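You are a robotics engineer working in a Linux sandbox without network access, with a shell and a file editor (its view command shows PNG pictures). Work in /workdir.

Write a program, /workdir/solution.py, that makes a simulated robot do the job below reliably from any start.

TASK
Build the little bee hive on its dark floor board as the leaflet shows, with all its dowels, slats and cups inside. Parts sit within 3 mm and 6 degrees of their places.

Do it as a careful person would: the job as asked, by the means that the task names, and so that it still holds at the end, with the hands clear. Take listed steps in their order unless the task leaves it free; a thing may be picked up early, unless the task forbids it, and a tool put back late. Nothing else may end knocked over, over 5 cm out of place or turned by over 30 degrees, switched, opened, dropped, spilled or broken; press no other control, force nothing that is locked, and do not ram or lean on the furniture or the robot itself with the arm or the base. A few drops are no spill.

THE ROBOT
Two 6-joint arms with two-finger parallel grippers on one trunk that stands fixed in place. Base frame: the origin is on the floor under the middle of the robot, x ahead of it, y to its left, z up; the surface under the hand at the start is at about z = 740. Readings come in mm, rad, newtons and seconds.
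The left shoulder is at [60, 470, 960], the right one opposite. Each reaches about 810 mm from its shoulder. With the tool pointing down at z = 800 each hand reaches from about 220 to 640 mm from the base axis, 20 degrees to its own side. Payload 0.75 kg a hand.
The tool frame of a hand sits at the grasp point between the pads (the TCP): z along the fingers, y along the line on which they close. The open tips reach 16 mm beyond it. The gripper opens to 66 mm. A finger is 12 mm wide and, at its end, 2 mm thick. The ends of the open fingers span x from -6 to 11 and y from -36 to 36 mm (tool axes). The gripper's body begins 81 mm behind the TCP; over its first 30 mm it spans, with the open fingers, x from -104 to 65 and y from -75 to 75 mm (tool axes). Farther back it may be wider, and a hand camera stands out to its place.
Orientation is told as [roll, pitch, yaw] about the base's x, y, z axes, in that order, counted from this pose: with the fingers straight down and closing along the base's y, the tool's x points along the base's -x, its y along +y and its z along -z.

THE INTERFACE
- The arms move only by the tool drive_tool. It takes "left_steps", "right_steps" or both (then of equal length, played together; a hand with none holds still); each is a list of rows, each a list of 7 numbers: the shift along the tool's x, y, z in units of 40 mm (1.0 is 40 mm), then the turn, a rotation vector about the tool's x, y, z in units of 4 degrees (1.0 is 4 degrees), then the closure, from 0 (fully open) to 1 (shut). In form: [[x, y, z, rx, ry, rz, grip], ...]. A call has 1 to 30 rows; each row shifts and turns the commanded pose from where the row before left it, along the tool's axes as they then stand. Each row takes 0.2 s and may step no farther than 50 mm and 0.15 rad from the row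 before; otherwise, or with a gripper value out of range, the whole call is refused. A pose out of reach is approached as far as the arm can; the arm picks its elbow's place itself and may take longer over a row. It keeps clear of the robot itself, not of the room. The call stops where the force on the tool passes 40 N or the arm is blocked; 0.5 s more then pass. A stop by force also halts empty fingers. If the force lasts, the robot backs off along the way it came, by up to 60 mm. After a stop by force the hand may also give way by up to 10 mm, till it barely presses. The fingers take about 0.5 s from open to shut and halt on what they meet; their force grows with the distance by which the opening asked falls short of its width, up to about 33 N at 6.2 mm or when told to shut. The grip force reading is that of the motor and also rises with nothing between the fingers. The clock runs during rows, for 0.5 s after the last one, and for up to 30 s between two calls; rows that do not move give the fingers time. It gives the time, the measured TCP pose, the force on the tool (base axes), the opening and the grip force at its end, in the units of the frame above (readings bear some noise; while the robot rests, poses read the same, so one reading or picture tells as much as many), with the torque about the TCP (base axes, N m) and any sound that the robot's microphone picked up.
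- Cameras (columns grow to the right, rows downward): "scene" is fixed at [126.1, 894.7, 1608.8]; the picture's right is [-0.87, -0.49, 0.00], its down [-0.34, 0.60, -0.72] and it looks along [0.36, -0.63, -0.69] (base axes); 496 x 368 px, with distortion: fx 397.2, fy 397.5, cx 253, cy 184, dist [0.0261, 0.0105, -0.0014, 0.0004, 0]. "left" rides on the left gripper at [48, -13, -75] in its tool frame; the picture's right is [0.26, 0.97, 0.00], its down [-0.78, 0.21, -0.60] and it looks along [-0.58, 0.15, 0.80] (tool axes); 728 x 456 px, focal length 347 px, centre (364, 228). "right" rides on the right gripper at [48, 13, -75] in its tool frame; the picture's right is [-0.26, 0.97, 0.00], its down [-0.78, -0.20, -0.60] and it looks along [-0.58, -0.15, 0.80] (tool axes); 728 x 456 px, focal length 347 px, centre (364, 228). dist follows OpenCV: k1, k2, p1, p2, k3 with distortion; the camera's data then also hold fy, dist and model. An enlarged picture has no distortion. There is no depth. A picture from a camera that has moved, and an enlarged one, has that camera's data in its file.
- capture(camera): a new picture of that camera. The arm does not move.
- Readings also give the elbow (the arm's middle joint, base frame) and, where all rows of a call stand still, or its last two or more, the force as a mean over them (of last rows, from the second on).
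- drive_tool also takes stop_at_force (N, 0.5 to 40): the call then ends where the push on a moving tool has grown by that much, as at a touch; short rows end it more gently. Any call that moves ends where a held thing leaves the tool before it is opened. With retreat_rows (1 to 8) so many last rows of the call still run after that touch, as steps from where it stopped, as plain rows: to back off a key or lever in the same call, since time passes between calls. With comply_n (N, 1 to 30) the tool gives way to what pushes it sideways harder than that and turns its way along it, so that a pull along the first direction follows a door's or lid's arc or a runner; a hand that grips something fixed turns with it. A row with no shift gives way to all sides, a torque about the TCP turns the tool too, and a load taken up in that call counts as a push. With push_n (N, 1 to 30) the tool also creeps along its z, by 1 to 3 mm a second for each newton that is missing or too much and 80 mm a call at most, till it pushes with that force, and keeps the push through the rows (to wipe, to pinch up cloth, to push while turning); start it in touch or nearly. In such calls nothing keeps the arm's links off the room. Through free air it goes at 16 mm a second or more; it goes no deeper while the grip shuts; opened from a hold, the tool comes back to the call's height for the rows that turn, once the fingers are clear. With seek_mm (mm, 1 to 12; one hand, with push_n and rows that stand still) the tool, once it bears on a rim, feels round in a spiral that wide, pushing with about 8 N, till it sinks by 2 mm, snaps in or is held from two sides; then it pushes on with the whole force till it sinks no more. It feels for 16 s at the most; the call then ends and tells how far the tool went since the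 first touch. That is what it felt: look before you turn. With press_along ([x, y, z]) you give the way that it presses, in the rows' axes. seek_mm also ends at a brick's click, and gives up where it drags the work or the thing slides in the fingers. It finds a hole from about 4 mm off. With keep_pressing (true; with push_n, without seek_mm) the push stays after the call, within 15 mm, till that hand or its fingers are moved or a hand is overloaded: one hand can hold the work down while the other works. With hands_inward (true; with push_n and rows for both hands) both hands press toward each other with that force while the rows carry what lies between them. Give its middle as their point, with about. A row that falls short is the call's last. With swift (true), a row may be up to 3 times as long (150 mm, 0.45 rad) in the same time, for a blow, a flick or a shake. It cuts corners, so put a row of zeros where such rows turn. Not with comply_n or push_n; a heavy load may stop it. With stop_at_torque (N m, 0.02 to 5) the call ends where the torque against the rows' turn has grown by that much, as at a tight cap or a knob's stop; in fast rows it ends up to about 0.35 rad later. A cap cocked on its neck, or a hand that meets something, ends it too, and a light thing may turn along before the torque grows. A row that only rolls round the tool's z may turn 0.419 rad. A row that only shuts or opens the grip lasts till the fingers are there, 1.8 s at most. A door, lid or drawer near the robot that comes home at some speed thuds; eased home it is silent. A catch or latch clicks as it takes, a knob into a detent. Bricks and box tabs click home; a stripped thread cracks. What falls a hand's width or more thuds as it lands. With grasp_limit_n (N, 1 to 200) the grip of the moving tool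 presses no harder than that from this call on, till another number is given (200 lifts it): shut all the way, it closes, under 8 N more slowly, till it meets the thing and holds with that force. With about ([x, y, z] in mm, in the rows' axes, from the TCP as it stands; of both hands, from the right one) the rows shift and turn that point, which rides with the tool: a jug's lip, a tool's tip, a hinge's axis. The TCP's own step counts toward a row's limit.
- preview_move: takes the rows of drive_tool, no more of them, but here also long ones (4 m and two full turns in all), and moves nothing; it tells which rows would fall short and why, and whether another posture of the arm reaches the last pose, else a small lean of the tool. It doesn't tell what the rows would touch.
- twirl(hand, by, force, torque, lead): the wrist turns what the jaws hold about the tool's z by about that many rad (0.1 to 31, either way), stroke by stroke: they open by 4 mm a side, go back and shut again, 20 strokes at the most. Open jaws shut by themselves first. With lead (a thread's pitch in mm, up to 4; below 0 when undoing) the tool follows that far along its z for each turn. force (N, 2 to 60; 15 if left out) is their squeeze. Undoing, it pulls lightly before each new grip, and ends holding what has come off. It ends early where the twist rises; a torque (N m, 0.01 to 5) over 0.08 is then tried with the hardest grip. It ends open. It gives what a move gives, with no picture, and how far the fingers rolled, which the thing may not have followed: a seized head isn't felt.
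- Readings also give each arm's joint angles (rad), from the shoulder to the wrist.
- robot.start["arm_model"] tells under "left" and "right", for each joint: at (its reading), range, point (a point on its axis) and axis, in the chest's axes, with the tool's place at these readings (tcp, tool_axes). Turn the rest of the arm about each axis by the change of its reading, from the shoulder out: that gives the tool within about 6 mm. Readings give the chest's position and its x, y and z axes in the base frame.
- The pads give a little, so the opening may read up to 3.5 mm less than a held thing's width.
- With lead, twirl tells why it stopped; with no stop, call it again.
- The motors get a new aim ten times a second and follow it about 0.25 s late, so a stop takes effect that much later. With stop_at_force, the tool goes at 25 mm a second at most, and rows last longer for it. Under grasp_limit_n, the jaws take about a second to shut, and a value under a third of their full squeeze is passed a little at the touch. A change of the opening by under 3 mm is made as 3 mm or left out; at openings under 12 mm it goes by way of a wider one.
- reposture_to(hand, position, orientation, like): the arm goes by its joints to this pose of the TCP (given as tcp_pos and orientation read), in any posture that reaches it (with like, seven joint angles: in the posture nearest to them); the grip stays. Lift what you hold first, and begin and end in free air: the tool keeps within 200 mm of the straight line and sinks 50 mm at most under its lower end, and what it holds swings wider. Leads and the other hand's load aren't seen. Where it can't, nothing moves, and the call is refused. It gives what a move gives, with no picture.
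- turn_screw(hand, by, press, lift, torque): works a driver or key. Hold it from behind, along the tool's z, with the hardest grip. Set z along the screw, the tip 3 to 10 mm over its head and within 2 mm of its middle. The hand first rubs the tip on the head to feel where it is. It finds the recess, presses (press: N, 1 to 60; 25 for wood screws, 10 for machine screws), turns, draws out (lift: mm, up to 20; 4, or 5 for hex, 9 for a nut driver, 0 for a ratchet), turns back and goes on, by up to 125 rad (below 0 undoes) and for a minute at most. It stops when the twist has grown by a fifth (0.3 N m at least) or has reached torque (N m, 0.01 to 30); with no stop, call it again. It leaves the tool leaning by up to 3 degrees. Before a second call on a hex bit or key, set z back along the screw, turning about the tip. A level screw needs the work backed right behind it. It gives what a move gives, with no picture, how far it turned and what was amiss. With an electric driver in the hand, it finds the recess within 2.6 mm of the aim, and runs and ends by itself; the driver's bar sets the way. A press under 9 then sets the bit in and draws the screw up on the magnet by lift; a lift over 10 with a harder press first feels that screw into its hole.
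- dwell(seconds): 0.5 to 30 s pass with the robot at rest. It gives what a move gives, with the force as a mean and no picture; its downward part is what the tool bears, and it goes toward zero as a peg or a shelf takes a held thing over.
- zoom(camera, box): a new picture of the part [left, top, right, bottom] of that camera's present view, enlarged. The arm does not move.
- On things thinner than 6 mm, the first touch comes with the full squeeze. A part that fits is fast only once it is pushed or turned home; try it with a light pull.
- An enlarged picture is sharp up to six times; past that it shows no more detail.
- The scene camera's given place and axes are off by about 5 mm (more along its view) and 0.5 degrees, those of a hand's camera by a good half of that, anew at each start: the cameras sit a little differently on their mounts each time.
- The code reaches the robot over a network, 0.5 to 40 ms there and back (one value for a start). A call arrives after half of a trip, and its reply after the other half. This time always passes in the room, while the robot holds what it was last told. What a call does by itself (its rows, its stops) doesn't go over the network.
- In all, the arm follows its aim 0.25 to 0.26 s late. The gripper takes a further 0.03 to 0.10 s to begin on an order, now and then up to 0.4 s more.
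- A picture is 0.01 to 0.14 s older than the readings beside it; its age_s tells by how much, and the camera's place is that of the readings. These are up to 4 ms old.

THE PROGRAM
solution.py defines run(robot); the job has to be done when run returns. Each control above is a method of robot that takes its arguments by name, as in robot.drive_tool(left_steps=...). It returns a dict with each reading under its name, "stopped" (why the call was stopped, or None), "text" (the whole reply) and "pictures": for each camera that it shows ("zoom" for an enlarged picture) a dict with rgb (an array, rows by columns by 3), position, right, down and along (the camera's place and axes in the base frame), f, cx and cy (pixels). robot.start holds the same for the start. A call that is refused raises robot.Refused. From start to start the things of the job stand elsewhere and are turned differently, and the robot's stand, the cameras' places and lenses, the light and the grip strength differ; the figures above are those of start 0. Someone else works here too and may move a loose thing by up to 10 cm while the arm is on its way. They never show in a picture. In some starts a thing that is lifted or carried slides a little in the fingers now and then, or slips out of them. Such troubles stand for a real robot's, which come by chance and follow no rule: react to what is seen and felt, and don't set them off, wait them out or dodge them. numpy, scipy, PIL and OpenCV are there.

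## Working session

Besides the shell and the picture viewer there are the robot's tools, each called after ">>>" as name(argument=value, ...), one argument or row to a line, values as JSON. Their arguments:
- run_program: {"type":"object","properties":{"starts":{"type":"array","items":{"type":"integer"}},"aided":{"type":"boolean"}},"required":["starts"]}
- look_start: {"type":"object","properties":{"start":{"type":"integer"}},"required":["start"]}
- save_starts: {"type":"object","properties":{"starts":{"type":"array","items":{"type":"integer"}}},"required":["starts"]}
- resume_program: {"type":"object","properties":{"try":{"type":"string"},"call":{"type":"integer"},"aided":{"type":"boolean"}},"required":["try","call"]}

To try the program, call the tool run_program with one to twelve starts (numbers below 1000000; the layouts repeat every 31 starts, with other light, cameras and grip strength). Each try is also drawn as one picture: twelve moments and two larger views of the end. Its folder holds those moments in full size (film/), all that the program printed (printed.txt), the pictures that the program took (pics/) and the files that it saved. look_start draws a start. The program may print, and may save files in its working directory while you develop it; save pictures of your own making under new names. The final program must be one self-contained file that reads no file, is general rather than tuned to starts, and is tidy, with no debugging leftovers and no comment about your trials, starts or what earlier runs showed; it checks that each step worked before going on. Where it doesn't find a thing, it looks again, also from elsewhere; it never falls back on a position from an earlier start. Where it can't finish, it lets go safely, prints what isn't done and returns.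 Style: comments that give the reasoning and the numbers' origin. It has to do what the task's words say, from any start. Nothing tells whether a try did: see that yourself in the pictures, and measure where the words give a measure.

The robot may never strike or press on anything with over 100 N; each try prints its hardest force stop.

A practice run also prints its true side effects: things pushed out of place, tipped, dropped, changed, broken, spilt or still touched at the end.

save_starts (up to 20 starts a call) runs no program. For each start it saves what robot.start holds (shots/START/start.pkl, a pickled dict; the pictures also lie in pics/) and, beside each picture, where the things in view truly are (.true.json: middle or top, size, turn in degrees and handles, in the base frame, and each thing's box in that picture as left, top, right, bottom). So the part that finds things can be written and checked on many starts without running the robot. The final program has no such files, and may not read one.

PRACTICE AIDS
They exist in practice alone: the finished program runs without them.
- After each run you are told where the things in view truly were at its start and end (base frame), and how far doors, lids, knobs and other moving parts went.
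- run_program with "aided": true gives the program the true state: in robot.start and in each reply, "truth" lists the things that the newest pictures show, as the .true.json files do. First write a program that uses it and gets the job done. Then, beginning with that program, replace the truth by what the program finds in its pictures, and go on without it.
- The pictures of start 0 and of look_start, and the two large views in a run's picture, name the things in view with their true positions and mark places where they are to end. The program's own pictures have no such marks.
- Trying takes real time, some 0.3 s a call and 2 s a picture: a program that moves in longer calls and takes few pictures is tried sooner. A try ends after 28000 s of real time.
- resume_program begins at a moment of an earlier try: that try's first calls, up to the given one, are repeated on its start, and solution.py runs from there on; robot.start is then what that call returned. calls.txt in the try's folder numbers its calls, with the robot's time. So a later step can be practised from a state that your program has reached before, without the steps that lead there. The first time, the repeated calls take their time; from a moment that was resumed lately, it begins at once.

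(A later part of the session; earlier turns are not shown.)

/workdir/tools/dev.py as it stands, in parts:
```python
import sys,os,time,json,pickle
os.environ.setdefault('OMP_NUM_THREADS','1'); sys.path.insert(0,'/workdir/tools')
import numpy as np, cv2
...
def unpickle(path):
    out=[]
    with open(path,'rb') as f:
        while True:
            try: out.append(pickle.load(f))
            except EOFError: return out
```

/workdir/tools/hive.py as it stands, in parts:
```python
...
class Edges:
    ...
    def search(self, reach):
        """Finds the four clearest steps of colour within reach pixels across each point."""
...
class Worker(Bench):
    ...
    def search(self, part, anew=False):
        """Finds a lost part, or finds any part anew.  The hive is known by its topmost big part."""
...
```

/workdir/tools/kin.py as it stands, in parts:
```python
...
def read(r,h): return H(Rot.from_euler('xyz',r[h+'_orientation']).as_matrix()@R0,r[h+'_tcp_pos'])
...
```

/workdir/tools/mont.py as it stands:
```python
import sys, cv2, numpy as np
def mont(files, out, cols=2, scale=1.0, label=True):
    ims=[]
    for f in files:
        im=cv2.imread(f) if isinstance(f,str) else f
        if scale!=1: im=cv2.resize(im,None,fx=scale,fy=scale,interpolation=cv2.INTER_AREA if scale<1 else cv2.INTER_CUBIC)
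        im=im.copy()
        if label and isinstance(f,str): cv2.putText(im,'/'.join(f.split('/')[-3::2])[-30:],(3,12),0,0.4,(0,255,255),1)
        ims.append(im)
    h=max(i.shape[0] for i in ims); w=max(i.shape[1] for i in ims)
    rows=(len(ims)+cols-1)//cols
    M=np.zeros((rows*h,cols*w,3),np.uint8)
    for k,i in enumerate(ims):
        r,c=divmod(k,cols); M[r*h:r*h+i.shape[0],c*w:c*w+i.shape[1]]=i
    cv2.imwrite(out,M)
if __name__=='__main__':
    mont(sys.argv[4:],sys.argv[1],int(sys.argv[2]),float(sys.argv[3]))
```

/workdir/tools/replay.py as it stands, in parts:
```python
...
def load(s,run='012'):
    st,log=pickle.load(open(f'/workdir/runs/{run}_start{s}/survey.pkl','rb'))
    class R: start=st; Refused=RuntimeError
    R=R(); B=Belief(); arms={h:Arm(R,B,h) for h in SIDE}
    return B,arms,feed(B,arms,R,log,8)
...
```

```bash
cd /workdir && grep -n "TROUBLE\|REVIEW\|SECRET\|PUT AT\|FOUND\|LEG cup\|FAILED" runs/046_start322/log.txt | cut -c1-220 | head -50; for s in 323 324; do echo == $s; grep -n "TROUBLE\|REVIEW\|SECRET\|PUT AT\|FOUND" runs/046_start$s/log.txt | cut -c1-200 | head -20; done
```

```text
498:399 TROUBLE the dowel doesn't go in
522:413 FOUND dowel [  0.1 -23.2   8.0 -76.7 -56.9 -58.4] [440.1 227.5 745.0] lean 90.0
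541:419 FOUND dowel [  1.0  30.4   0.1  -0.0   0.1 179.8] [441.2 258.0 745.0] lean 89.9
573:444 FOUND dowel [ -0.4  -1.2   0.0  -0.0   0.0 107.3] [440.3 275.0 740.0] lean 0.0
605:472 SECRETLY TAKING dowel
618:488 PUT AT [486.7 250.8 737.0]
630:501 REVIEW dowel
661:513 FOUND dowel [-42.5  87.9 -76.9   0.0   0.1   0.4] [400.6 273.9 740.0] lean 0.0
807:522 FOUND dowel [ -4.2  46.5   6.3 -67.4  68.6  69.2] [396.4 320.4 746.3] lean 88.5
925:529 FOUND dowel [ 57.7 -24.4  -4.1   4.4  15.8 153.8] [454.1 296.0 742.2] lean 76.6
945:536 FOUND dowel [-14.9 -18.3  -1.0 -77.0 -50.6 100.6] [439.2 277.7 741.3] lean 2.0
995:567 FOUND dowel [ 45.7 -26.2  -1.2   0.0   0.5  -5.8] [486.6 249.9 740.0] lean 0.0
1014:573 FOUND dowel [-0.4  0.8  0.1 -0.0 -0.0 -0.0] [486.2 250.8 740.1] lean 0.1
1157:692 LEG cup right False tilt 10 [ 271.0 -261.5  740.0] [271.7  -9.3 740.0]
1168:702 TROUBLE the right arm was stopped: stopped in row 6 (right hand): the held thing left the tool; the commanded pose is now the measured one
1189:710 FOUND cup [ 63.4   5.2  21.9 -36.0 -67.6 -15.4] [ 340.8 -238.7  761.9] lean 76.3
1245:783 LEG cup right False tilt 10 [ 324.9 -224.3  740.1] [271.7  -9.3 740.0]
1259:800 LEG cup left True tilt 10 [270.4 -10.6 740.0] [476.5 143.9 885.2]
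1366:981 FAILED Traceback (most recent call last):
== 323
391:317 SECRETLY TAKING slat
406:337 PUT AT [486.6 205.1 740.0]
440:364 REVIEW slat
488:406 REVIEW slat
511:418 FOUND slat [-16.0 188.0 -81.2   0.0   0.0  59.6] [485.7 204.1 740.0] lean 0.0
521:426 TROUBLE the slat isn't between the fingers
532:433 FOUND slat [ -7.9  85.2   0.2  -0.1   0.0 179.3] [478.1 289.5 740.0] lean 0.0
== 324
695:599 SECRETLY TAKING cup
708:615 PUT AT [534.4 227.8 740.0]
720:628 REVIEW cup
753:641 FOUND cup [   6.5  131.6 -145.2    0.1   -0.0   -4.5] [533.8 229.1 740.0] lean 0.0
773:647 FOUND cup [ 0.3 -1.2  0.0 -0.0 -0.1  4.7] [534.1 227.9 740.1] lean 0.1
```

View /workdir/runs/046_start322/film.png

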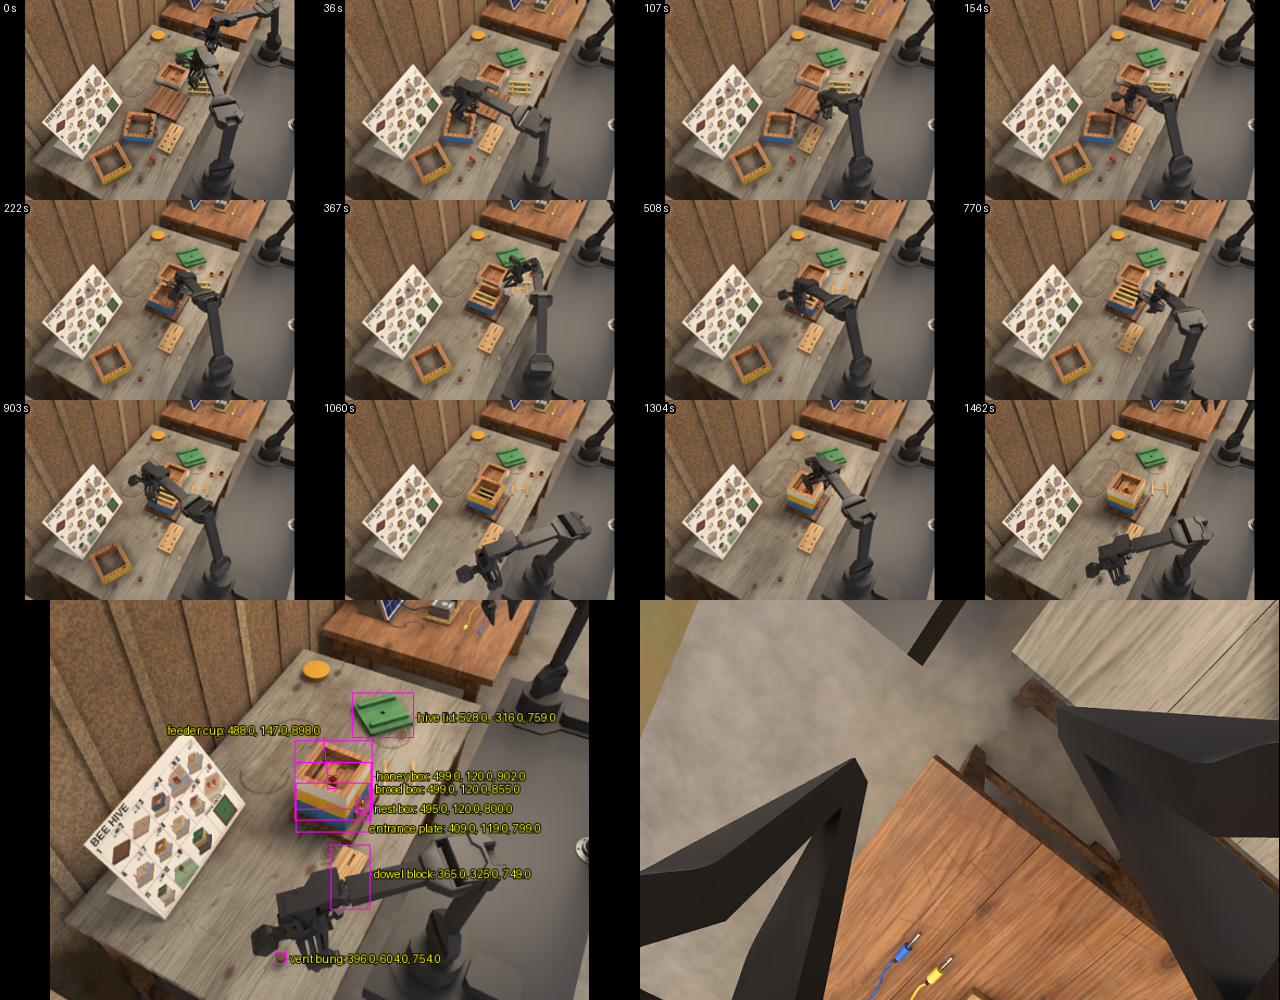

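```bash
cd /workdir && sed -n 1157,1262p runs/046_start322/log.txt | cut -c1-200 | grep -v "confirm\|score" | head -90; cat runs/046_start322/printed.txt | head
```

```text
692 LEG cup right False tilt 10 [ 271.0 -261.5  740.0] [271.7  -9.3 740.0]
693 travel right 11 [ 0.5  0.7 -0.2  0.2  0.1 -0.4]
694   see take_hold re77/83 cu94/122 cu91/110
696  near [-0.1  0.4  0.4  0.1 -0.2  0.3]
698   see take_hold re57/48 cu94/206 cu92/169
698  down [ 0.5 -0.1 -0.7 -0.2 -0.0 -3.5] [0.4 0.2 2.0]
699  gap 26.3 [ 0.6 -0.3 -1.1 -0.2 -0.2 -3.5]
701   see pick re73/63 cu94/162 cu95/107
701    slid [ 0.0 -0.1 -0.6  0.1 -0.4 -0.0]
701 CHECKPOINT picked t=1116 cpu=101
702    REPLY stopped in row 6 (right hand): the held thing left the tool; the commanded pose is now the measured one right joints allow a turn about the tool's z of: [4.887, -1.047] | stopped in row 6
702 TROUBLE the right arm was stopped: stopped in row 6 (right hand): the held thing left the tool; the commanded pose is now the measured one
703    REPLY None right joints allow a turn about the tool's z of: [4.887, -1.047] | heard: thud
706 travel right 10 [-0.1 -0.2 -0.9  0.3 -0.0  0.0]
707   see search ne68/110 li109/256 br83/62 ho91/25 fl85/88 re78/129 pl60/52 cu82/44 cu11/39
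709 travel right 7 [-0.1 -0.7  0.2 -0.5 -0.2 -0.2]
710   see search ne72/81 li102/174 br90/49 ho97/24 fl87/68 re92/112 pl50/19 cu82/53 cu12/55
710 FOUND cup [ 63.4   5.2  21.9 -36.0 -67.6 -15.4] [ 340.8 -238.7  761.9] lean 76.3
712 travel right 6 [-0.2  1.9  0.0  0.0  0.2  0.3]
713   see examine li116/93 fl98/30 re80/188 cu90/41
715 travel right 16 [ 1.5 -0.5  1.0 -0.2 -0.4  0.1]
716   see examine ne78/139 li86/188 br91/91 ho89/66 fl65/77 re82/134 cu82/42
718 travel right 18 [ 0.9 -0.4  1.5  0.0  0.1 -0.1]
719   see search ne99/14 li106/323 fl94/46 re76/124 cu85/26 cu31/46
721 travel right 6 [-1.0  0.9  1.4 -0.2  0.2 -0.1]
722   see search ne98/40 li92/99 br98/14 fl68/70 re92/161 cu82/28 cu32/7
724 travel right 6 [ 0.6  1.2  0.2  0.2 -0.0 -0.1]
725   see search ne51/25 li98/43 fl91/54 re88/134 cu75/28 cu29/39
727 travel right 8 [ 0.5  0.1 -0.3  0.2 -0.1 -0.1]
728   see search li98/104 re86/112 cu67/22 cu11/38
730 travel right 8 [-0.9 -0.6  1.2 -0.3  0.5 -0.1]
731   see search li102/224 ho88/75 re83/85 cu74/18 cu38/41
732 travel right 17 [ 0.1 -0.0  1.3  0.1 -0.2  0.0]
734 travel left 15 [ 0.3 -0.3 -0.7  0.2  0.0 -0.1]
736 travel left 6 [-0.5  0.0 -1.2  0.0  0.2 -0.2]
738 travel left 6 [ 0.2  0.1 -0.7 -0.2  0.0  0.1]
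740 travel left 8 [ 1.7  3.1  2.5 -0.2 -0.4  0.4]
742 travel left 6 [ 1.2 -0.0  0.6  0.1 -0.1  0.3]
744 travel left 6 [-0.4 -0.8  0.4 -0.4 -0.2  0.1]
746 travel left 6 [-2.2 -0.6 -0.2  0.0 -0.0  0.0]
748 travel left 6 [-1.2  0.5 -0.4  0.1  0.3  0.3]
750 travel left 6 [-0.9  0.7 -0.8 -0.0  0.2 -0.0]
752 travel left 8 [-1.7  2.0 -0.1  0.1 -0.1  0.4]
754 travel left 6 [ 0.9 -0.3  0.5 -0.2 -0.2  0.2]
756 travel left 6 [ 0.0 -0.6 -0.7 -0.0 -0.2  0.1]
758 travel left 6 [ 0.2 -0.3 -1.3 -0.1  0.1  0.0]
760 travel right 15 [ 0.3  0.1  1.1  0.2 -0.1 -0.1]
762 travel right 6 [-0.5 -0.2  0.2 -0.2  0.1 -0.1]
764 travel right 6 [ 0.9  0.9 -0.3  0.2 -0.1 -0.2]
766 travel right 8 [ 2.2 -1.0  0.3 -0.3 -0.3 -0.2]
768 travel right 6 [-0.2  1.0  0.8  0.1 -0.1 -0.2]
770 travel right 6 [-0.7 -1.2  0.3 -0.1 -0.2  0.0]
772 travel right 6 [-0.3 -0.4  0.7  0.0  0.4  0.0]
774 travel right 6 [ 0.1 -0.1  0.5  0.1  0.1 -0.3]
776 travel right 6 [ 0.2 -1.1  1.2 -0.2  0.0 -0.1]
778 travel right 8 [-1.8  0.3 -0.3 -0.1 -0.3 -0.1]
780 travel right 6 [-0.1  1.0 -0.4 -0.2 -0.1 -0.1]
782 travel right 6 [ 0.4 -0.2 -0.3 -0.2 -0.2  0.1]
783 LEG cup right False tilt 10 [ 324.9 -224.3  740.1] [271.7  -9.3 740.0]
784 travel right 14 [-1.4 -0.6 -1.9 -0.1  0.1  0.3]
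785   see take_hold li109/73 cu93/112
787  near [-0.2  0.2  0.3 -0.0 -0.2 -0.0]
789   see take_hold cu93/169
789  down [-0.5 -0.3 -0.2 -0.0 -0.3 -0.1] [0.3 0.3 2.8]
790  gap 26.3 [-1.8 -0.6 -1.0 -0.1  0.0 -0.1]
792   see pick li118/12 cu96/110
792    slid [-0.2 -0.1 -0.5  0.3 -0.5 -0.1]
792 CHECKPOINT picked t=1232 cpu=111
794 travel right 53 [-0.1 -0.3  1.0  0.2 -0.1 -0.3]
795   see set_down cu95/109
795    slid [ 0.1 -0.0 -0.1  0.0  0.2 -0.0]
797  set [-1.4 -1.3  0.2 -0.1  0.4  0.1] [-2.7 -2.9  5.3]
800 LEG cup left True tilt 10 [270.4 -10.6 740.0] [476.5 143.9 885.2]
802 travel right 29 [ 1.4 -0.0 -0.3 -0.1  0.3  0.2]
804 travel left 33 [ 1.6 -0.3 -0.1 -0.1  0.1  0.1]
805   see take_hold re87/138 cu96/110
Stopped, as no cup can be found.  Not done: cup on the honey, lid on the honey, bung on the lid, squaring up the stack.
```

```bash
cd /workdir && cat tools/fpics.py; ls runs/046_start322/film; ls runs/046_start322/see | sed -n '/069[0-9]/,/078[0-9]/p' | tr '\n' ' '
```

```text
"""the program's own pictures of a try, between two robot times: fpics.py RUN t0 t1 cols scale"""
import sys,glob,cv2,numpy as np
run=sys.argv[1]; t0,t1=map(float,sys.argv[2:4]); cols=int(sys.argv[4]); scale=float(sys.argv[5]); every=int(sys.argv[6]) if len(sys.argv)>6 else 1
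caps=[(int(w[0]),float(w[1])) for l in open('/workdir/runs/%s/calls.txt'%run) for w in [l.split()] if w[3]=='capture']
fs=[f for f in sorted(glob.glob('/workdir/runs/%s/pics/*.png'%run),key=lambda f:int(f.split('/')[-1].split('_')[0])) if not f.split('/')[-1].startswith('000')]
print(len(caps),len(fs),fs[:3]); ims=[]
for (c,t),f in [x for x in zip(caps,fs) if t0<=x[0][1]<=t1][::every]:
    im=cv2.resize(cv2.imread(f),None,fx=scale,fy=scale,interpolation=cv2.INTER_AREA); cv2.putText(im,'%d %.0fs %s'%(c,t,f.split('_')[-1][0]),(3,14),0,.5,(0,255,255),1,cv2.LINE_AA); ims.append(im)
ims+=[ims[0]*0]*(-len(ims)%cols)
cv2.imwrite('/workdir/view/a.png',np.vstack([np.hstack(ims[k:k+cols]) for k in range(0,len(ims),cols)]))
00_0s.png
01_36s.png
02_107s.png
03_154s.png
04_222s.png
05_367s.png
06_508s.png
07_770s.png
08_903s.png
09_1060s.png
10_1304s.png
11_1462s.png
0692.jpg 0694.jpg 0698.jpg 0701.jpg 0707.jpg 0710.jpg 0713.jpg 0716.jpg 0719.jpg 0722.jpg 0725.jpg 0728.jpg 0731.jpg 0785.jpg 
```

```bash
cd /workdir && python3 - <<'EOF'
import cv2,numpy as np
ims=[cv2.imread('runs/046_start322/see/%s.jpg'%n) for n in ('0701','0707','0710','0719')]
cv2.imwrite('view/a.png',np.vstack([np.hstack(ims[:2]),np.hstack(ims[2:])]))
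import sys; sys.path.insert(0,'tools')
from dev import *
for c,n,k,r in unpickle('runs/046_start322/replies.pkl'):
    if 699<=c<=705 and n=='drive_tool': print(c,len(k['right_steps']),r['clock'],r['right_tcp_pos'],r['right_finger_gap'],r['stopped'])
for m in unpickle('runs/046_start322/moves.pkl'):
    if 699<=m['call']<=705: print(m['call'],len(m['path']))
L,area=pickle.load(open('shots/layout12.pkl','rb')); print(area)
EOF
grep -n "^edge\| edge" runs/046_start322/log.txt
```

```text
699 1 1114.9 [285.8, -259.4, 766.0] 26.3 None
700 5 1116.4 [286.5, -259.2, 795.8] 26.3 None
702 18 1118.4 [293.9, -241.5, 867.8] 0.0 stopped in row 6 (right hand): the held thing left the tool; the commanded pose is now the measured one
703 1 1119.2 [294.1, -241.3, 867.8] 0.0 None
704 1 1120.1 [294.6, -242.1, 867.6] 14.1 None
705 1 1121.2 [294.7, -241.5, 867.5] 65.9 None
700 4
703 1
102:70 edge 229.45361889356553 253.63966540519343Traceback (most recent call last):
  File "<stdin>", line 10, in <module>
FileNotFoundError: [Errno 2] No such file or directory: 'shots/layout12.pkl'
```

View /workdir/view/a.png

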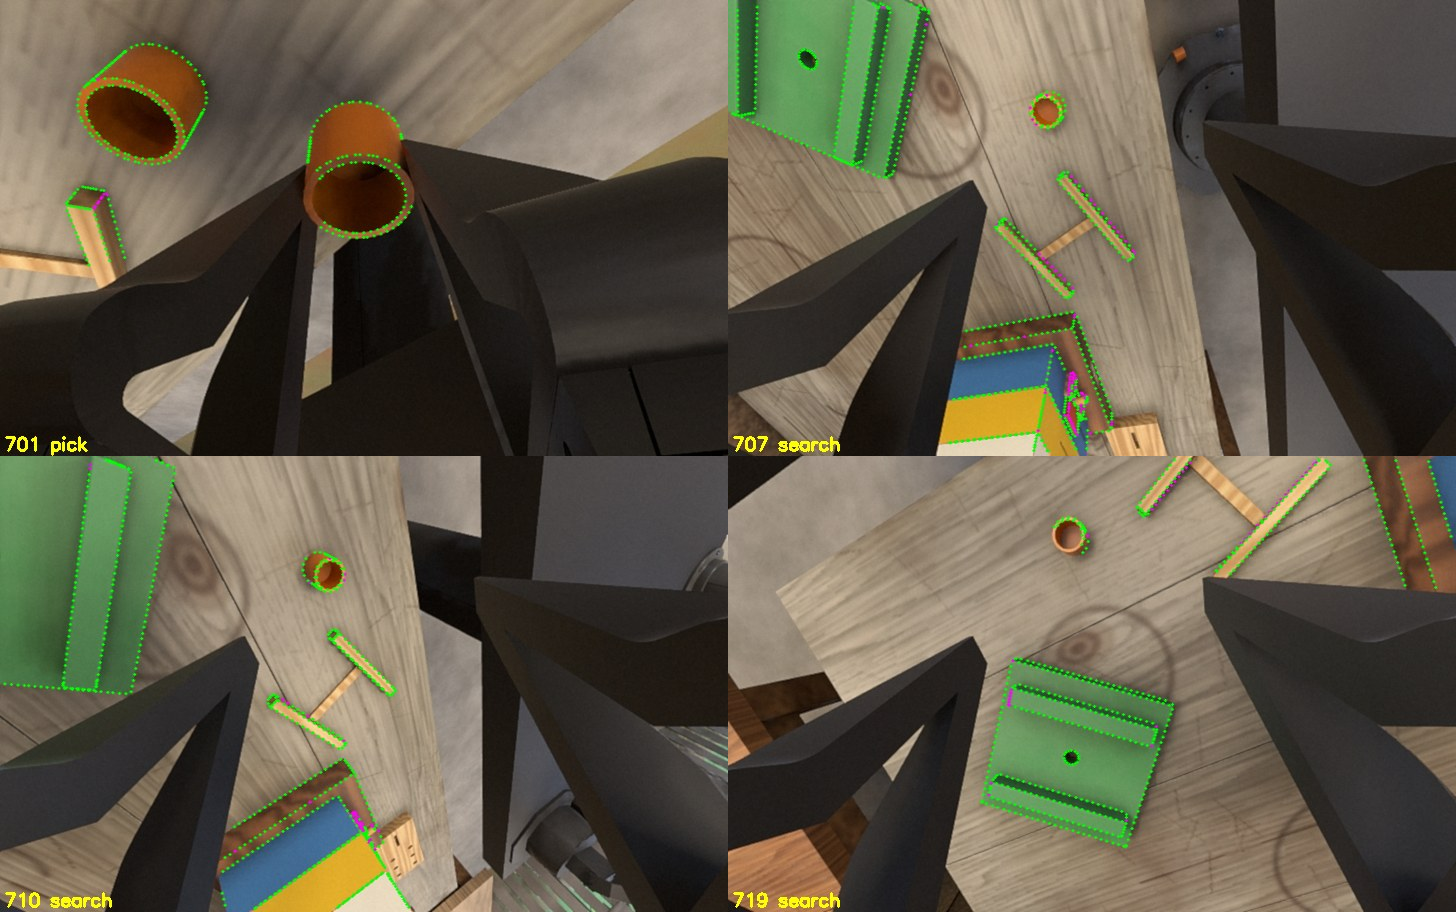

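```bash
cd /workdir && cat > /tmp/slips.py <<'EOF'
import sys,glob,re; sys.path.insert(0,'/workdir/tools')
from dev import *
n=0
for f in sorted(glob.glob('runs/0[2-9]*/log.txt')):
    run=f.split('/')[1]; L=open(f).read().split('\n')
    if len(L)<600: full=0
    else: full=1; n+=1
    for i,l in enumerate(L):
        if 'REPLY' in l and 'left the tool' in l:
            c=int(l.split()[0]); leg=[x for x in L[:i] if ' LEG ' in x][-1:]
            try: r=[x for x in unpickle(f.replace('log.txt','replies.pkl')) if x[0]==c][0]
            except Exception: continue
            h='left' if 'left_steps' in r[2] else 'right'
            fd=[x for x in L[i:i+400] if 'FOUND' in x][:2]
            pk=[int(x.split()[0]) for x in L[:i] if ' gap ' in x][-1]
            print(run,c,'+%d'%(c-pk),leg[0].split()[2] if leg else '',np.round(r[3][h+'_tcp_pos']),re.search(r'row \d+',l)[0],len(r[2][h+'_steps']),'->',[x[x.rindex('['):] for x in fd])
print(n)
EOF
python3 /tmp/slips.py | cut -c1-220
```

```text
020_start2 519 +1 honey [510.0 -74.0 809.0] row 4 4 -> []
027_start37 583 +3 lid [519.0  13.0 947.0] row 6 27 -> ['[  22.5   39.9   -0.0    0.0   -0.0 -173.4]']
027_start49 373 +3 brood [591.0 552.0 898.0] row 11 30 -> ['[-14.6 -29.6  -0.1  -0.0   0.0   7.6]', '[-25.3  91.7   0.0   0.0   0.0 -33.3]']
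029_start41 304 +3 slat [436.0  -6.0 939.0] row 14 30 -> ['[-17.8 -13.3  -0.0  -0.0  -0.0 161.3]']
029_start41 593 +3 honey [381.0  -1.0 960.0] row 7 27 -> []
033_start41 641 +3 honey [382.0  11.0 878.0] row 4 30 -> []
033_start41 756 +3 cup [584.0  96.0 966.0] row 23 23 -> []
036_start127 314 +3 dowel [385.0 325.0 874.0] row 7 28 -> []
043_start320 527 +3 brood [ 540.0  584.0 1060.0] row 11 30 -> ['[381.5 114.2 740.0] lean 0.0']
046_start322 702 +3 cup [ 294.0 -242.0  868.0] row 6 18 -> ['[ 340.8 -238.7  761.9] lean 76.3']
90
```

```bash
cd /workdir && for s in $(seq 322 333); do echo "== $s"; grep "TROUBLE\|REVIEW\|FOUND\|Righting\|RETRY" runs/046_start$s/log.txt | cut -c1-150 | head -24; done
```

```text
== 322
399 TROUBLE the dowel doesn't go in
413 FOUND dowel [  0.1 -23.2   8.0 -76.7 -56.9 -58.4] [440.1 227.5 745.0] lean 90.0
419 FOUND dowel [  1.0  30.4   0.1  -0.0   0.1 179.8] [441.2 258.0 745.0] lean 89.9
419 LEG dowel left Righting cost 6 lean 90 > 0 tilts [-40.1  50.0] [440.5 228.0 745.1] [439.1 275.4 740.0]
444 FOUND dowel [ -0.4  -1.2   0.0  -0.0   0.0 107.3] [440.3 275.0 740.0] lean 0.0
501 REVIEW dowel
513 FOUND dowel [-42.5  87.9 -76.9   0.0   0.1   0.4] [400.6 273.9 740.0] lean 0.0
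522 FOUND dowel [ -4.2  46.5   6.3 -67.4  68.6  69.2] [396.4 320.4 746.3] lean 88.5
529 FOUND dowel [ 57.7 -24.4  -4.1   4.4  15.8 153.8] [454.1 296.0 742.2] lean 76.6
536 FOUND dowel [-14.9 -18.3  -1.0 -77.0 -50.6 100.6] [439.2 277.7 741.3] lean 2.0
567 FOUND dowel [ 45.7 -26.2  -1.2   0.0   0.5  -5.8] [486.6 249.9 740.0] lean 0.0
573 FOUND dowel [-0.4  0.8  0.1 -0.0 -0.0 -0.0] [486.2 250.8 740.1] lean 0.1
702 TROUBLE the right arm was stopped: stopped in row 6 (right hand): the held thing left the tool; the commanded pose is now the measured one
710 FOUND cup [ 63.4   5.2  21.9 -36.0 -67.6 -15.4] [ 340.8 -238.7  761.9] lean 76.3
== 323
364 REVIEW slat
406 REVIEW slat
418 FOUND slat [-16.0 188.0 -81.2   0.0   0.0  59.6] [485.7 204.1 740.0] lean 0.0
426   RETRY False 0.50 0.50
426 TROUBLE the slat isn't between the fingers
433 FOUND slat [ -7.9  85.2   0.2  -0.1   0.0 179.3] [478.1 289.5 740.0] lean 0.0
== 324
628 REVIEW cup
641 FOUND cup [   6.5  131.6 -145.2    0.1   -0.0   -4.5] [533.8 229.1 740.0] lean 0.0
647 FOUND cup [ 0.3 -1.2  0.0 -0.0 -0.1  4.7] [534.1 227.9 740.1] lean 0.1
== 325
131   RETRY True 0.51 0.95
218 TROUBLE something isn't where it was
== 326
236   RETRY True 0.40 0.69
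== 327
127   RETRY False 0.54 0.54
127 TROUBLE the nest isn't between the fingers
130   RETRY False 0.41 0.41
133   RETRY False 0.43 0.43
133 FOUND nest [ 52.1 -48.9  -0.6   0.1   0.1  -2.2] [626.0 364.3 739.4] lean 0.1
488 TROUBLE the fingers don't get down round the honey
== 328
81   RETRY True 0.51 0.34
494   RETRY False 0.36 0.37
494 TROUBLE the honey isn't between the fingers
498   RETRY False 0.50 0.50
501   RETRY False 0.54 0.54
501 FOUND honey [ 64.6 -33.7   0.1  -0.0   0.0   1.8] [659.1 -80.4 740.0] lean 0.1
== 329
== 330
534   RETRY False 0.18 0.37
534 TROUBLE the cup isn't between the fingers
541 FOUND cup [ -78.2  -10.6   -0.1   -0.1    0.1 -174.0] [ 357.3 -369.8  740.0] lean 0.1
548 FOUND cup [-0.4  0.3  0.1 -0.1 -0.0 -3.5] [ 356.9 -369.5  740.1] lean 0.1
== 331
== 332
515   RETRY False 0.12 0.14
515 TROUBLE something isn't where it was
518   RETRY False 0.20 0.32
521 FOUND cup [ 6.7 79.9 -0.1 -0.0 -0.1  8.0] [ 691.5 -164.4  739.9] lean 0.1
527 FOUND cup [ 0.3  0.5  0.1 -0.0 -0.1  1.2] [ 691.9 -164.0  740.0] lean 0.1
== 333
336 REVIEW slat
535   RETRY True 0.43 0.60
784   RETRY False 0.41 0.39
784 TROUBLE something isn't where it was
790 FOUND bung [21.2 66.2  0.0  0.0 -0.0 46.2] [371.2 524.0 740.0] lean 0.0
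797 FOUND bung [-0.3  0.2  0.2  0.0 -0.1  2.4] [370.9 524.2 740.2] lean 0.1
```

```bash
cd /workdir && sed -n 425,662p runs/046_start322/log.txt | grep -v "confirm\|score\|travel" | cut -c1-170 | head -190
```

```text
350  in [ 0.8 -0.9 14.5 -0.1 -0.5 -0.1] F [-1.0  0.5  9.9] h 14.5
351  stirred [ 0.7 -1.5 14.2 -0.2 -0.3 -0.0] F [ 1.7 -1.8  4.4] h 14.2
352  stirred [ 0.6 -3.7 13.6 -0.3 -0.3 -0.1] F [ 4.2 -4.4  5.9] h 13.6
353  stirred [-0.9 -5.3  6.9 -0.4 -0.2 -0.4] F [ 7.2 -5.9 -0.3] h 6.9
355   see attempt ne91/222 tr95/81 sl94/97 pl82/7 bu113/13 do84/23 do59/43
355   refit dowel 63/46
355   refit dowel 80/37
355    slid [ 0.5 -0.1 -0.4 -0.1 -1.7  0.0]
355  home [-0.4 -4.8  5.2  1.3 -0.3 -0.5] F [-1.7 -0.6 11.8] h 5.4
356  ways [30.0]
359   see attempt ne94/250 fl99/29 tr95/92 sl21/48 bu115/7 do91/29 do60/63
359    slid [-0.1 -0.0 -0.2  0.2 -1.3 -0.1]
359  rim [ 0.2 -0.0  2.5  1.5 -0.4 -0.0] F [-1.2  0.1  5.6] h 15.0
360    move [ 0.7 -1.9 14.5 -0.4 -0.4 -0.2] F [-0.5 -0.7 10.3] h 14.5
360  swept [ 0.7 -1.9 14.5 -0.4 -0.4 -0.2] F [-0.5 -0.7 10.3] h 14.5
361  in [ 0.6 -2.3 14.4 -0.5 -0.4 -0.3] F [-2.3  0.3 10.3] h 14.4
362  stirred [ 0.1 -2.6 14.5 -0.7 -0.5 -0.1] F [ 4.2 -3.3  4.8] h 14.6
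363  stirred [ 0.5 -4.4 14.2 -0.8 -0.3 -0.2] F [ 4.3 -4.1  4.2] h 14.3
364  stirred [ 1.1 -5.3 13.9 -0.7 -0.4 -0.3] F [ 6.1 -4.7  3.5] h 14.0
365   see attempt ne93/267 fl99/30 tr94/78 sl97/74 pl83/8 bu96/14 do88/18 do54/63
365   refit dowel 60/62
365   refit dowel 83/48
365    slid [ 0.8 -0.1 -1.1 -0.2 -1.1  0.0]
365  home [ 1.5 -5.0 15.1  0.3 -0.3 -0.2] F [ 6.1 -4.7  3.5] h 15.2
366  ways [30.0]
369   see attempt ne89/274 fl89/30 tr96/86 sl95/48 bu95/7 do87/20 do51/66
369   refit dowel 63/68
369   refit dowel 81/40
369    slid [ 0.4 -0.0 -0.0  0.1  0.5 -0.0]
369  rim [-0.6 -2.7  3.1 -0.5 -0.3 -0.1] F [-0.3 -0.7 10.5] h 15.4
370  rim [ 0.4 -1.4  3.2 -0.0 -0.2 -0.1] F [-0.6 -0.6 12.8] h 15.5
371  rim [-0.3 -0.7  3.2 -0.0 -0.1  0.0] F [-0.9 -0.4 12.1] h 15.5
372    move [ 0.2 -2.9 14.8 -0.6 -0.4  0.0] F [-1.8 -1.8 13.9] h 14.9
372  swept [ 0.2 -2.9 14.8 -0.6 -0.4  0.0] F [-1.8 -1.8 13.9] h 14.9
373  in [ 0.1 -3.2 14.7 -0.6 -0.4 -0.2] F [-2.2  0.4 11.7] h 14.8
374  stirred [ 0.4 -3.9 14.6 -0.7 -0.4 -0.3] F [ 2.0 -3.5  7.5] h 14.7
375  stirred [ 0.3 -5.1 14.0 -1.0 -0.4 -0.4] F [ 4.9 -4.6  6.0] h 14.1
376  stirred [ 1.0 -6.4 13.5 -0.8 -0.4 -0.6] F [ 3.8 -5.3  6.1] h 13.6
377   see attempt ne88/265 fl100/30 tr95/79 sl97/84 pl82/9 bu100/14 do90/14 do48/66
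377   refit dowel 43/66
377   refit dowel 46/39
377    slid [ 0.0 -0.0  0.0 -0.0  0.0 -0.0]
377  home [ 0.8 -6.9 13.9 -0.8 -0.3 -0.5] F [ 3.8 -5.3  6.1] h 13.9
378  ways [30.0]
381   see attempt ne91/278 fl99/29 tr94/92 sl96/36 bu104/14 do92/26 do47/62
381   refit dowel 54/73
381   refit dowel 28/42
381    slid [ 0.0 -0.0  0.0  0.0 -0.0 -0.0]
381  rim [ 0.1 -0.3  2.7  0.1 -0.2 -0.4] F [-0.9 -0.1 10.0] h 15.0
382    move [ 0.8 -1.1 14.6 -0.1 -0.3 -0.1] F [-3.2  0.9 13.1] h 14.7
382  swept [ 0.8 -1.1 14.6 -0.1 -0.3 -0.1] F [-3.2  0.9 13.1] h 14.7
383  in [ 0.9 -1.4 14.6 -0.2 -0.4  0.1] F [-3.4 -0.2 12.4] h 14.7
384  stirred [ 0.5 -1.7 14.5 -0.4 -0.1  0.3] F [ 1.7 -0.8  6.8] h 14.5
385  stirred [ 0.5 -3.2 13.5 -0.7 -0.4  0.2] F [ 3.4 -3.9  5.3] h 13.5
386  stirred [0.1 1.7 4.5 0.1 0.7 0.4] F [ 4.9 -3.4 -1.7] h 4.5
388   see attempt ne93/279 tr94/86 sl96/25 do80/15 do60/34
388    slid [ 1.1  0.0  0.2  0.1 -0.7  0.0]
388  home [ 0.9  7.6 -2.7  1.3  0.3  0.3] F [-0.1  3.5  6.0] h -2.6
389  ways [30.0]
392   see attempt ne89/281 tr96/82 sl96/36 bu109/7 do88/15 do50/55
392   refit dowel 57/66
392    slid [ 0.9 -0.2 -1.8 -0.2  0.7 -0.2]
392  rim [ 0.7 -2.2  1.2 -0.7  0.1  0.2] F [ 0.9 -1.7  5.1] h 13.6
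393  rim [ 0.9  1.1 -2.0  0.0  0.1  0.1] F [ 0.2 -0.7  1.2] h 10.3
394  rim [ 0.1 -0.6 -0.6 -0.0 -0.0  0.1] F [ 0.6 -1.8  1.3] h 11.7
395    move [ 0.8  0.7  8.8 -0.1  0.0  0.2] F [ 1.3 -0.4  2.0] h 8.8
395  swept [ 0.8  0.7  8.8 -0.1  0.0  0.2] F [ 1.3 -0.4  2.0] h 8.8
396  in [-0.2  1.7  7.2  0.1  0.3  0.2] F [-0.1 -1.2  1.3] h 7.2
398   see attempt ne93/279 tr93/86 sl97/26 bu115/6 do90/14 do56/37
398   refit dowel 29/85
398   refit dowel 62/38
398    slid [ 0.7 -0.0 -0.7 -0.1  0.3 -0.0]
398  home [ 2.7  5.0  0.1 -0.1  0.3  0.7] F [0.8 2.2 5.5] h 0.1
399 TROUBLE the dowel doesn't go in
402   see set_down ne97/18 fl88/131 tr87/125 do26/66
402   refit dowel 31/64
402   refit dowel 28/52
404  set [ 0.9 -0.9  4.3 -0.2 -0.2  0.0] [-2.0  1.0 11.1]
410   see search ne85/404 ho94/194 fl83/98 tr85/51 sl100/66 sl97/68 sl80/72 re77/38 pl77/49 do82/27 do48/20
413   see search ne90/253 fl87/102 tr94/180 sl99/55 sl96/58 sl81/62 pl86/16 do84/21 do46/35
413 FOUND dowel [  0.1 -23.2   8.0 -76.7 -56.9 -58.4] [440.1 227.5 745.0] lean 90.0
416   see examine ne84/508 ho95/8 fl83/143 tr100/41 sl94/76 sl89/74 sl84/72 re86/21 pl80/147
419   see examine ne95/228 li93/59 ho99/10 fl91/132 tr99/30 sl98/58 sl85/105 sl89/118 do93/40
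419 FOUND dowel [  1.0  30.4   0.1  -0.0   0.1 179.8] [441.2 258.0 745.0] lean 89.9
419 LEG dowel left Righting cost 6 lean 90 > 0 tilts [-40.1  50.0] [440.5 228.0 745.1] [439.1 275.4 740.0]
422   see take_hold ne99/30 fl93/188 tr93/107 do68/102
424  near [ 0.6  0.4 -0.3 -0.1  0.1  0.1]
426   see take_hold fl96/203 tr91/88 do76/140
426  down [ 1.1  0.1  0.4  0.7 -0.0  0.3] [-3.9  1.4  2.5]
427  gap 8.5 [ 0.8 -0.9  0.2  0.7 -0.1  0.1]
429   see pick ne99/51 fl92/218 tr92/82 do77/87
429    slid [ 0.3  0.0 -0.9  0.0  1.4 -0.0]
432   see set_down ne95/52 fl92/155 tr96/186 do70/88
432    slid [-0.0 -0.0  0.2  0.0  0.5 -0.0]
434  set [ 1.6  0.8 -0.2  0.1 -0.6 -0.1] [-3.1  1.5  3.5]
440   see examine ne91/105 fl95/116 tr93/58 re72/30 pl62/8 do97/18
444   see examine ne92/63 br81/143 fl90/102 tr99/72
444 FOUND dowel [ -0.4  -1.2   0.0  -0.0   0.0 107.3] [440.3 275.0 740.0] lean 0.0
444 LEG dowel left True tilt 28 [258.4 309.1 740.1] [443.8 185.2 817.0]
447   see take_hold tr96/59 re77/21 do85/92
449  near [-0.2 -0.4 -0.0  0.2  0.2  0.0]
451   see take_hold tr98/96 do89/130
451  down [-0.4  0.0 -0.3  0.1  0.3  0.2] [1.2 0.5 2.0]
452  gap 8.5 [-0.5 -0.0 -0.4 -0.1  0.2 -0.0]
454   see pick tr97/72 do90/91
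454    slid [ 0.4 -0.1 -0.8 -0.4 -0.2  0.2]
454 CHECKPOINT picked t=715 cpu=60
457   see run ne88/292 br95/76 ho95/17 fl91/30 sl87/95 sl89/94 sl85/88 do83/91 do80/56
457    slid [ 0.5 -0.0  0.6  0.1 -1.5 -0.0]
457  ways [30.0]
460   see attempt ne86/223 br95/66 fl95/30 sl82/100 sl85/107 sl89/76 do80/88 do78/85
460    slid [ 0.1 -0.0 -0.0  0.0 -0.3 -0.0]
460  rim [ 1.8  1.4  1.9  0.0 -0.4  0.1] F [-1.7  1.0  5.0] h 14.3
461  rim [ 1.8  0.9  1.9 -0.1 -0.3  0.4] F [0.7 1.5 5.8] h 14.2
462  rim [-0.3 -0.3 -0.1 -0.3  0.1  0.1] F [0.9 0.5 3.9] h 12.3
463    move [-1.2 -0.1  7.7  0.4  0.1 -0.3] F [0.5 0.6 1.6] h 7.7
463  swept [-1.2 -0.1  7.7  0.4  0.1 -0.3] F [0.5 0.6 1.6] h 7.7
464  in [-2.0  0.8  7.3  0.6  0.3 -0.4] F [ 4.3 -3.6 -1.2] h 7.4
466   see attempt ne87/233 br92/54 fl63/31 sl81/77 sl83/88 sl87/53 do84/41 do78/96
466    slid [-0.1  0.0  0.2  0.0  0.0  0.0]
466  home [-0.8 -0.1  0.1  0.2 -0.0 -0.7] F [-0.3  0.1  8.6] h 0.1
472   see check ne83/262 br83/176 sl87/37 sl87/64 sl78/74 bu100/44
472   refit dowel 70/61
472  as left 0.70 [-0.2 -0.4  0.3 -2.9  3.0 -0.0] F [ 0.8 -0.8  1.6] h 0.7
472   refit dowel 71/61
472  as seated 0.71 support 10 [-0.0 -0.2 -0.0  0.5 -0.2  0.0] F [ 0.8 -0.8  1.6] h -0.0
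472 SECRETLY TAKING dowel
474   see take_hold ne87/281 br91/139 fl92/19 tr88/262 sl92/100 do92/48 do55/55 do86/42
476  near [-1.3 -0.3 -1.2 -0.1  0.1 -0.3]
478   see take_hold ne83/181 br93/141 fl94/27 tr95/214 sl90/188 do85/34 do75/77
478  down [-0.4 -0.3 -0.1 -0.2  0.2  0.2] [ 0.5 -1.7  1.8]
479  gap 8.5 [-0.2 -0.0 -0.5 -0.1  0.2  0.2]
481   see pick ne88/316 br96/31 fl97/20 tr90/276 sl91/129 do91/53 do79/71 do84/23
481    slid [ 0.4 -0.2 -0.5  0.1  3.2 -0.0]
484   see set_down ne99/18 fl96/155 tr99/59 sl93/14 do86/68 do76/68
484    slid [ 0.2 -0.1 -0.3 -0.0 -0.4  0.0]
486  set [-0.3 -0.9  3.8 -0.3 -0.2 -0.0] [-1.6  0.2 11.6]
488 PUT AT [486.7 250.8 737.0]
488 CHECKPOINT step 8 t=766 cpu=63
491   see inspect ne84/403 ho94/113 fl88/175 sl97/53 sl94/53 sl92/55 re82/60 pl83/90 cu80/41 do85/28 do26/39
494   see inspect ne84/263 ho87/48 fl86/142 tr96/24 sl95/40 sl96/44 sl98/48 do73/20 do18/33 do96/32
498   see inspect ne76/368 ho95/121 fl87/145 tr92/104 sl90/59 sl80/62 sl83/57 re84/26 pl80/68 do61/37 do16/24
501   see inspect ne76/415 ho90/161 fl91/75 tr91/153 sl75/29 sl93/31 sl94/32 pl72/135 do65/38 do24/30 do73/20
501 MISFIT [-0.3 -0.4  0.9]
501 REVIEW dowel
504   see check ne87/256 br83/105 tr92/28 sl81/72 sl77/99 bu102/38
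504   refit dowel 40/49
504  as left 0.00 [ 0.0  0.0  0.0 -0.0 -0.0  0.0] F [1.8 1.0 2.0] h 0.0
504   refit dowel 15/62
504  as seated 0.00 support -16 [ 0.0  0.0  0.0 -0.0 -0.0  0.0] F [1.8 1.0 2.0] h 0.0
507   see check ne86/261 br81/104 tr85/39 sl84/73 sl76/100 bu97/37
507   refit dowel 45/48
507  as left 0.00 [ 0.0  0.0  0.0 -0.0 -0.0  0.0] F [1.8 1.0 2.0] h 0.0
507   refit dowel 21/63
507  as seated 0.00 support -32 [ 0.0  0.0  0.0 -0.0 -0.0  0.0] F [1.8 1.0 2.0] h 0.0
510   see search ne80/318 ho87/64 fl92/106 tr91/216 sl89/32 sl69/53 sl69/51 re75/53 pl73/75 do26/24 do67/30
513   see search ne80/213 tr92/109 sl100/9 sl88/88 sl85/80 pl96/8 do37/28
513 FOUND dowel [-42.5  87.9 -76.9   0.0   0.1   0.4] [400.6 273.9 740.0] lean 0.0
```

```bash
cd /workdir && sed -n 398,425p runs/046_start322/log.txt | cut -c1-170; ls runs/046_start322/see | sed -n '/033[0-9]/,/040[0-9]/p' | tr '\n' ' '; python3 - <<'EOF'
import cv2,numpy as np,glob
fs=[f for f in sorted(glob.glob('runs/046_start322/see/*.jpg')) if 338<=int(f[-8:-4])<=398]
ims=[cv2.resize(cv2.imread(f)[40:300,230:530],None,fx=1.3,fy=1.3,interpolation=cv2.INTER_CUBIC) for f in fs]
for f,im in zip(fs,ims): cv2.putText(im,f[-8:-4],(3,16),0,.6,(0,255,255),2)
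ims+=[ims[0]*0]*(-len(ims)%4)
cv2.imwrite('view/a.png',np.vstack([np.hstack(ims[k:k+4]) for k in range(0,len(ims),4)]))
EOF
```

```text
330   see check ne71/544 br75/102 ho82/135 fl96/80 tr95/8 sl97/34 sl85/40 sl59/43 pl71/160
330   refit dowel 66/73
330  as left 0.66 [-0.1  1.1  8.7  4.9  1.3 -0.0] F [-0.2 -1.8  0.8] h 9.2
330   refit dowel 80/53
330  as seated 0.80 support 9 [-0.0  0.0 -0.3  0.1  0.1 -0.0] F [-0.2 -1.8  0.8] h -0.3
330 CHECKPOINT step 7 t=485 cpu=50
330 LEG dowel left True tilt 10 [334.1 446.4 740.0] [443.2 188.6 817.2]
332 travel left 27 [ 0.3 -0.5  0.5  0.1 -0.1 -0.3]
333   see take_hold fl99/18 tr95/186 do89/54 do80/64
335  near [-0.1  0.2 -1.3  0.2 -0.1 -0.2]
337   see take_hold tr95/145 do85/72 do87/112
337  down [-1.4  1.1 -1.3 -0.3  0.4  0.2] [-0.3 -0.6  1.5]
338  gap 8.5 [-1.5  1.1 -1.5 -0.3  0.4 -0.0]
340   see pick fl100/6 tr94/167 do91/60 do89/64
340    slid [-0.1 -0.2 -0.6 -0.4  1.0  0.1]
340 CHECKPOINT picked t=501 cpu=51
342 travel left 46 [ 1.1  1.0 -0.0 -0.0  0.0 -0.1]
343   see run ne95/253 fl97/25 tr95/112 sl62/19 do90/49 do80/67
343    slid [ 0.8 -0.1  0.9  0.1 -0.1 -0.0]
343  ways [30.0]
346   see attempt ne92/255 fl99/27 tr96/99 sl12/34 do88/49 do75/67
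346    slid [ 0.1 -0.0  0.1 -0.0 -0.0 -0.0]
346  rim [ 0.5  1.6  2.8  0.2 -0.1  0.1] F [-2.6  2.3  4.0] h 15.1
347  rim [ 1.2  1.4  2.6 -0.1  0.1  0.2] F [0.7 0.2 9.8] h 14.9
348  rim [ 0.4  1.1  2.7 -0.1  0.0  0.0] F [-0.5  0.0  9.2] h 15.0
349    move [ 0.8 -0.5 14.6 -0.3 -0.3  0.0] F [ 0.1  1.5 10.1] h 14.6
349  swept [ 0.8 -0.5 14.6 -0.3 -0.3  0.0] F [ 0.1  1.5 10.1] h 14.6
350  in [ 0.8 -0.9 14.5 -0.1 -0.5 -0.1] F [-1.0  0.5  9.9] h 14.5
0330.jpg 0333.jpg 0337.jpg 0340.jpg 0343.jpg 0346.jpg 0355.jpg 0359.jpg 0365.jpg 0369.jpg 0377.jpg 0381.jpg 0388.jpg 0392.jpg 0398.jpg 0402.jpg 
```

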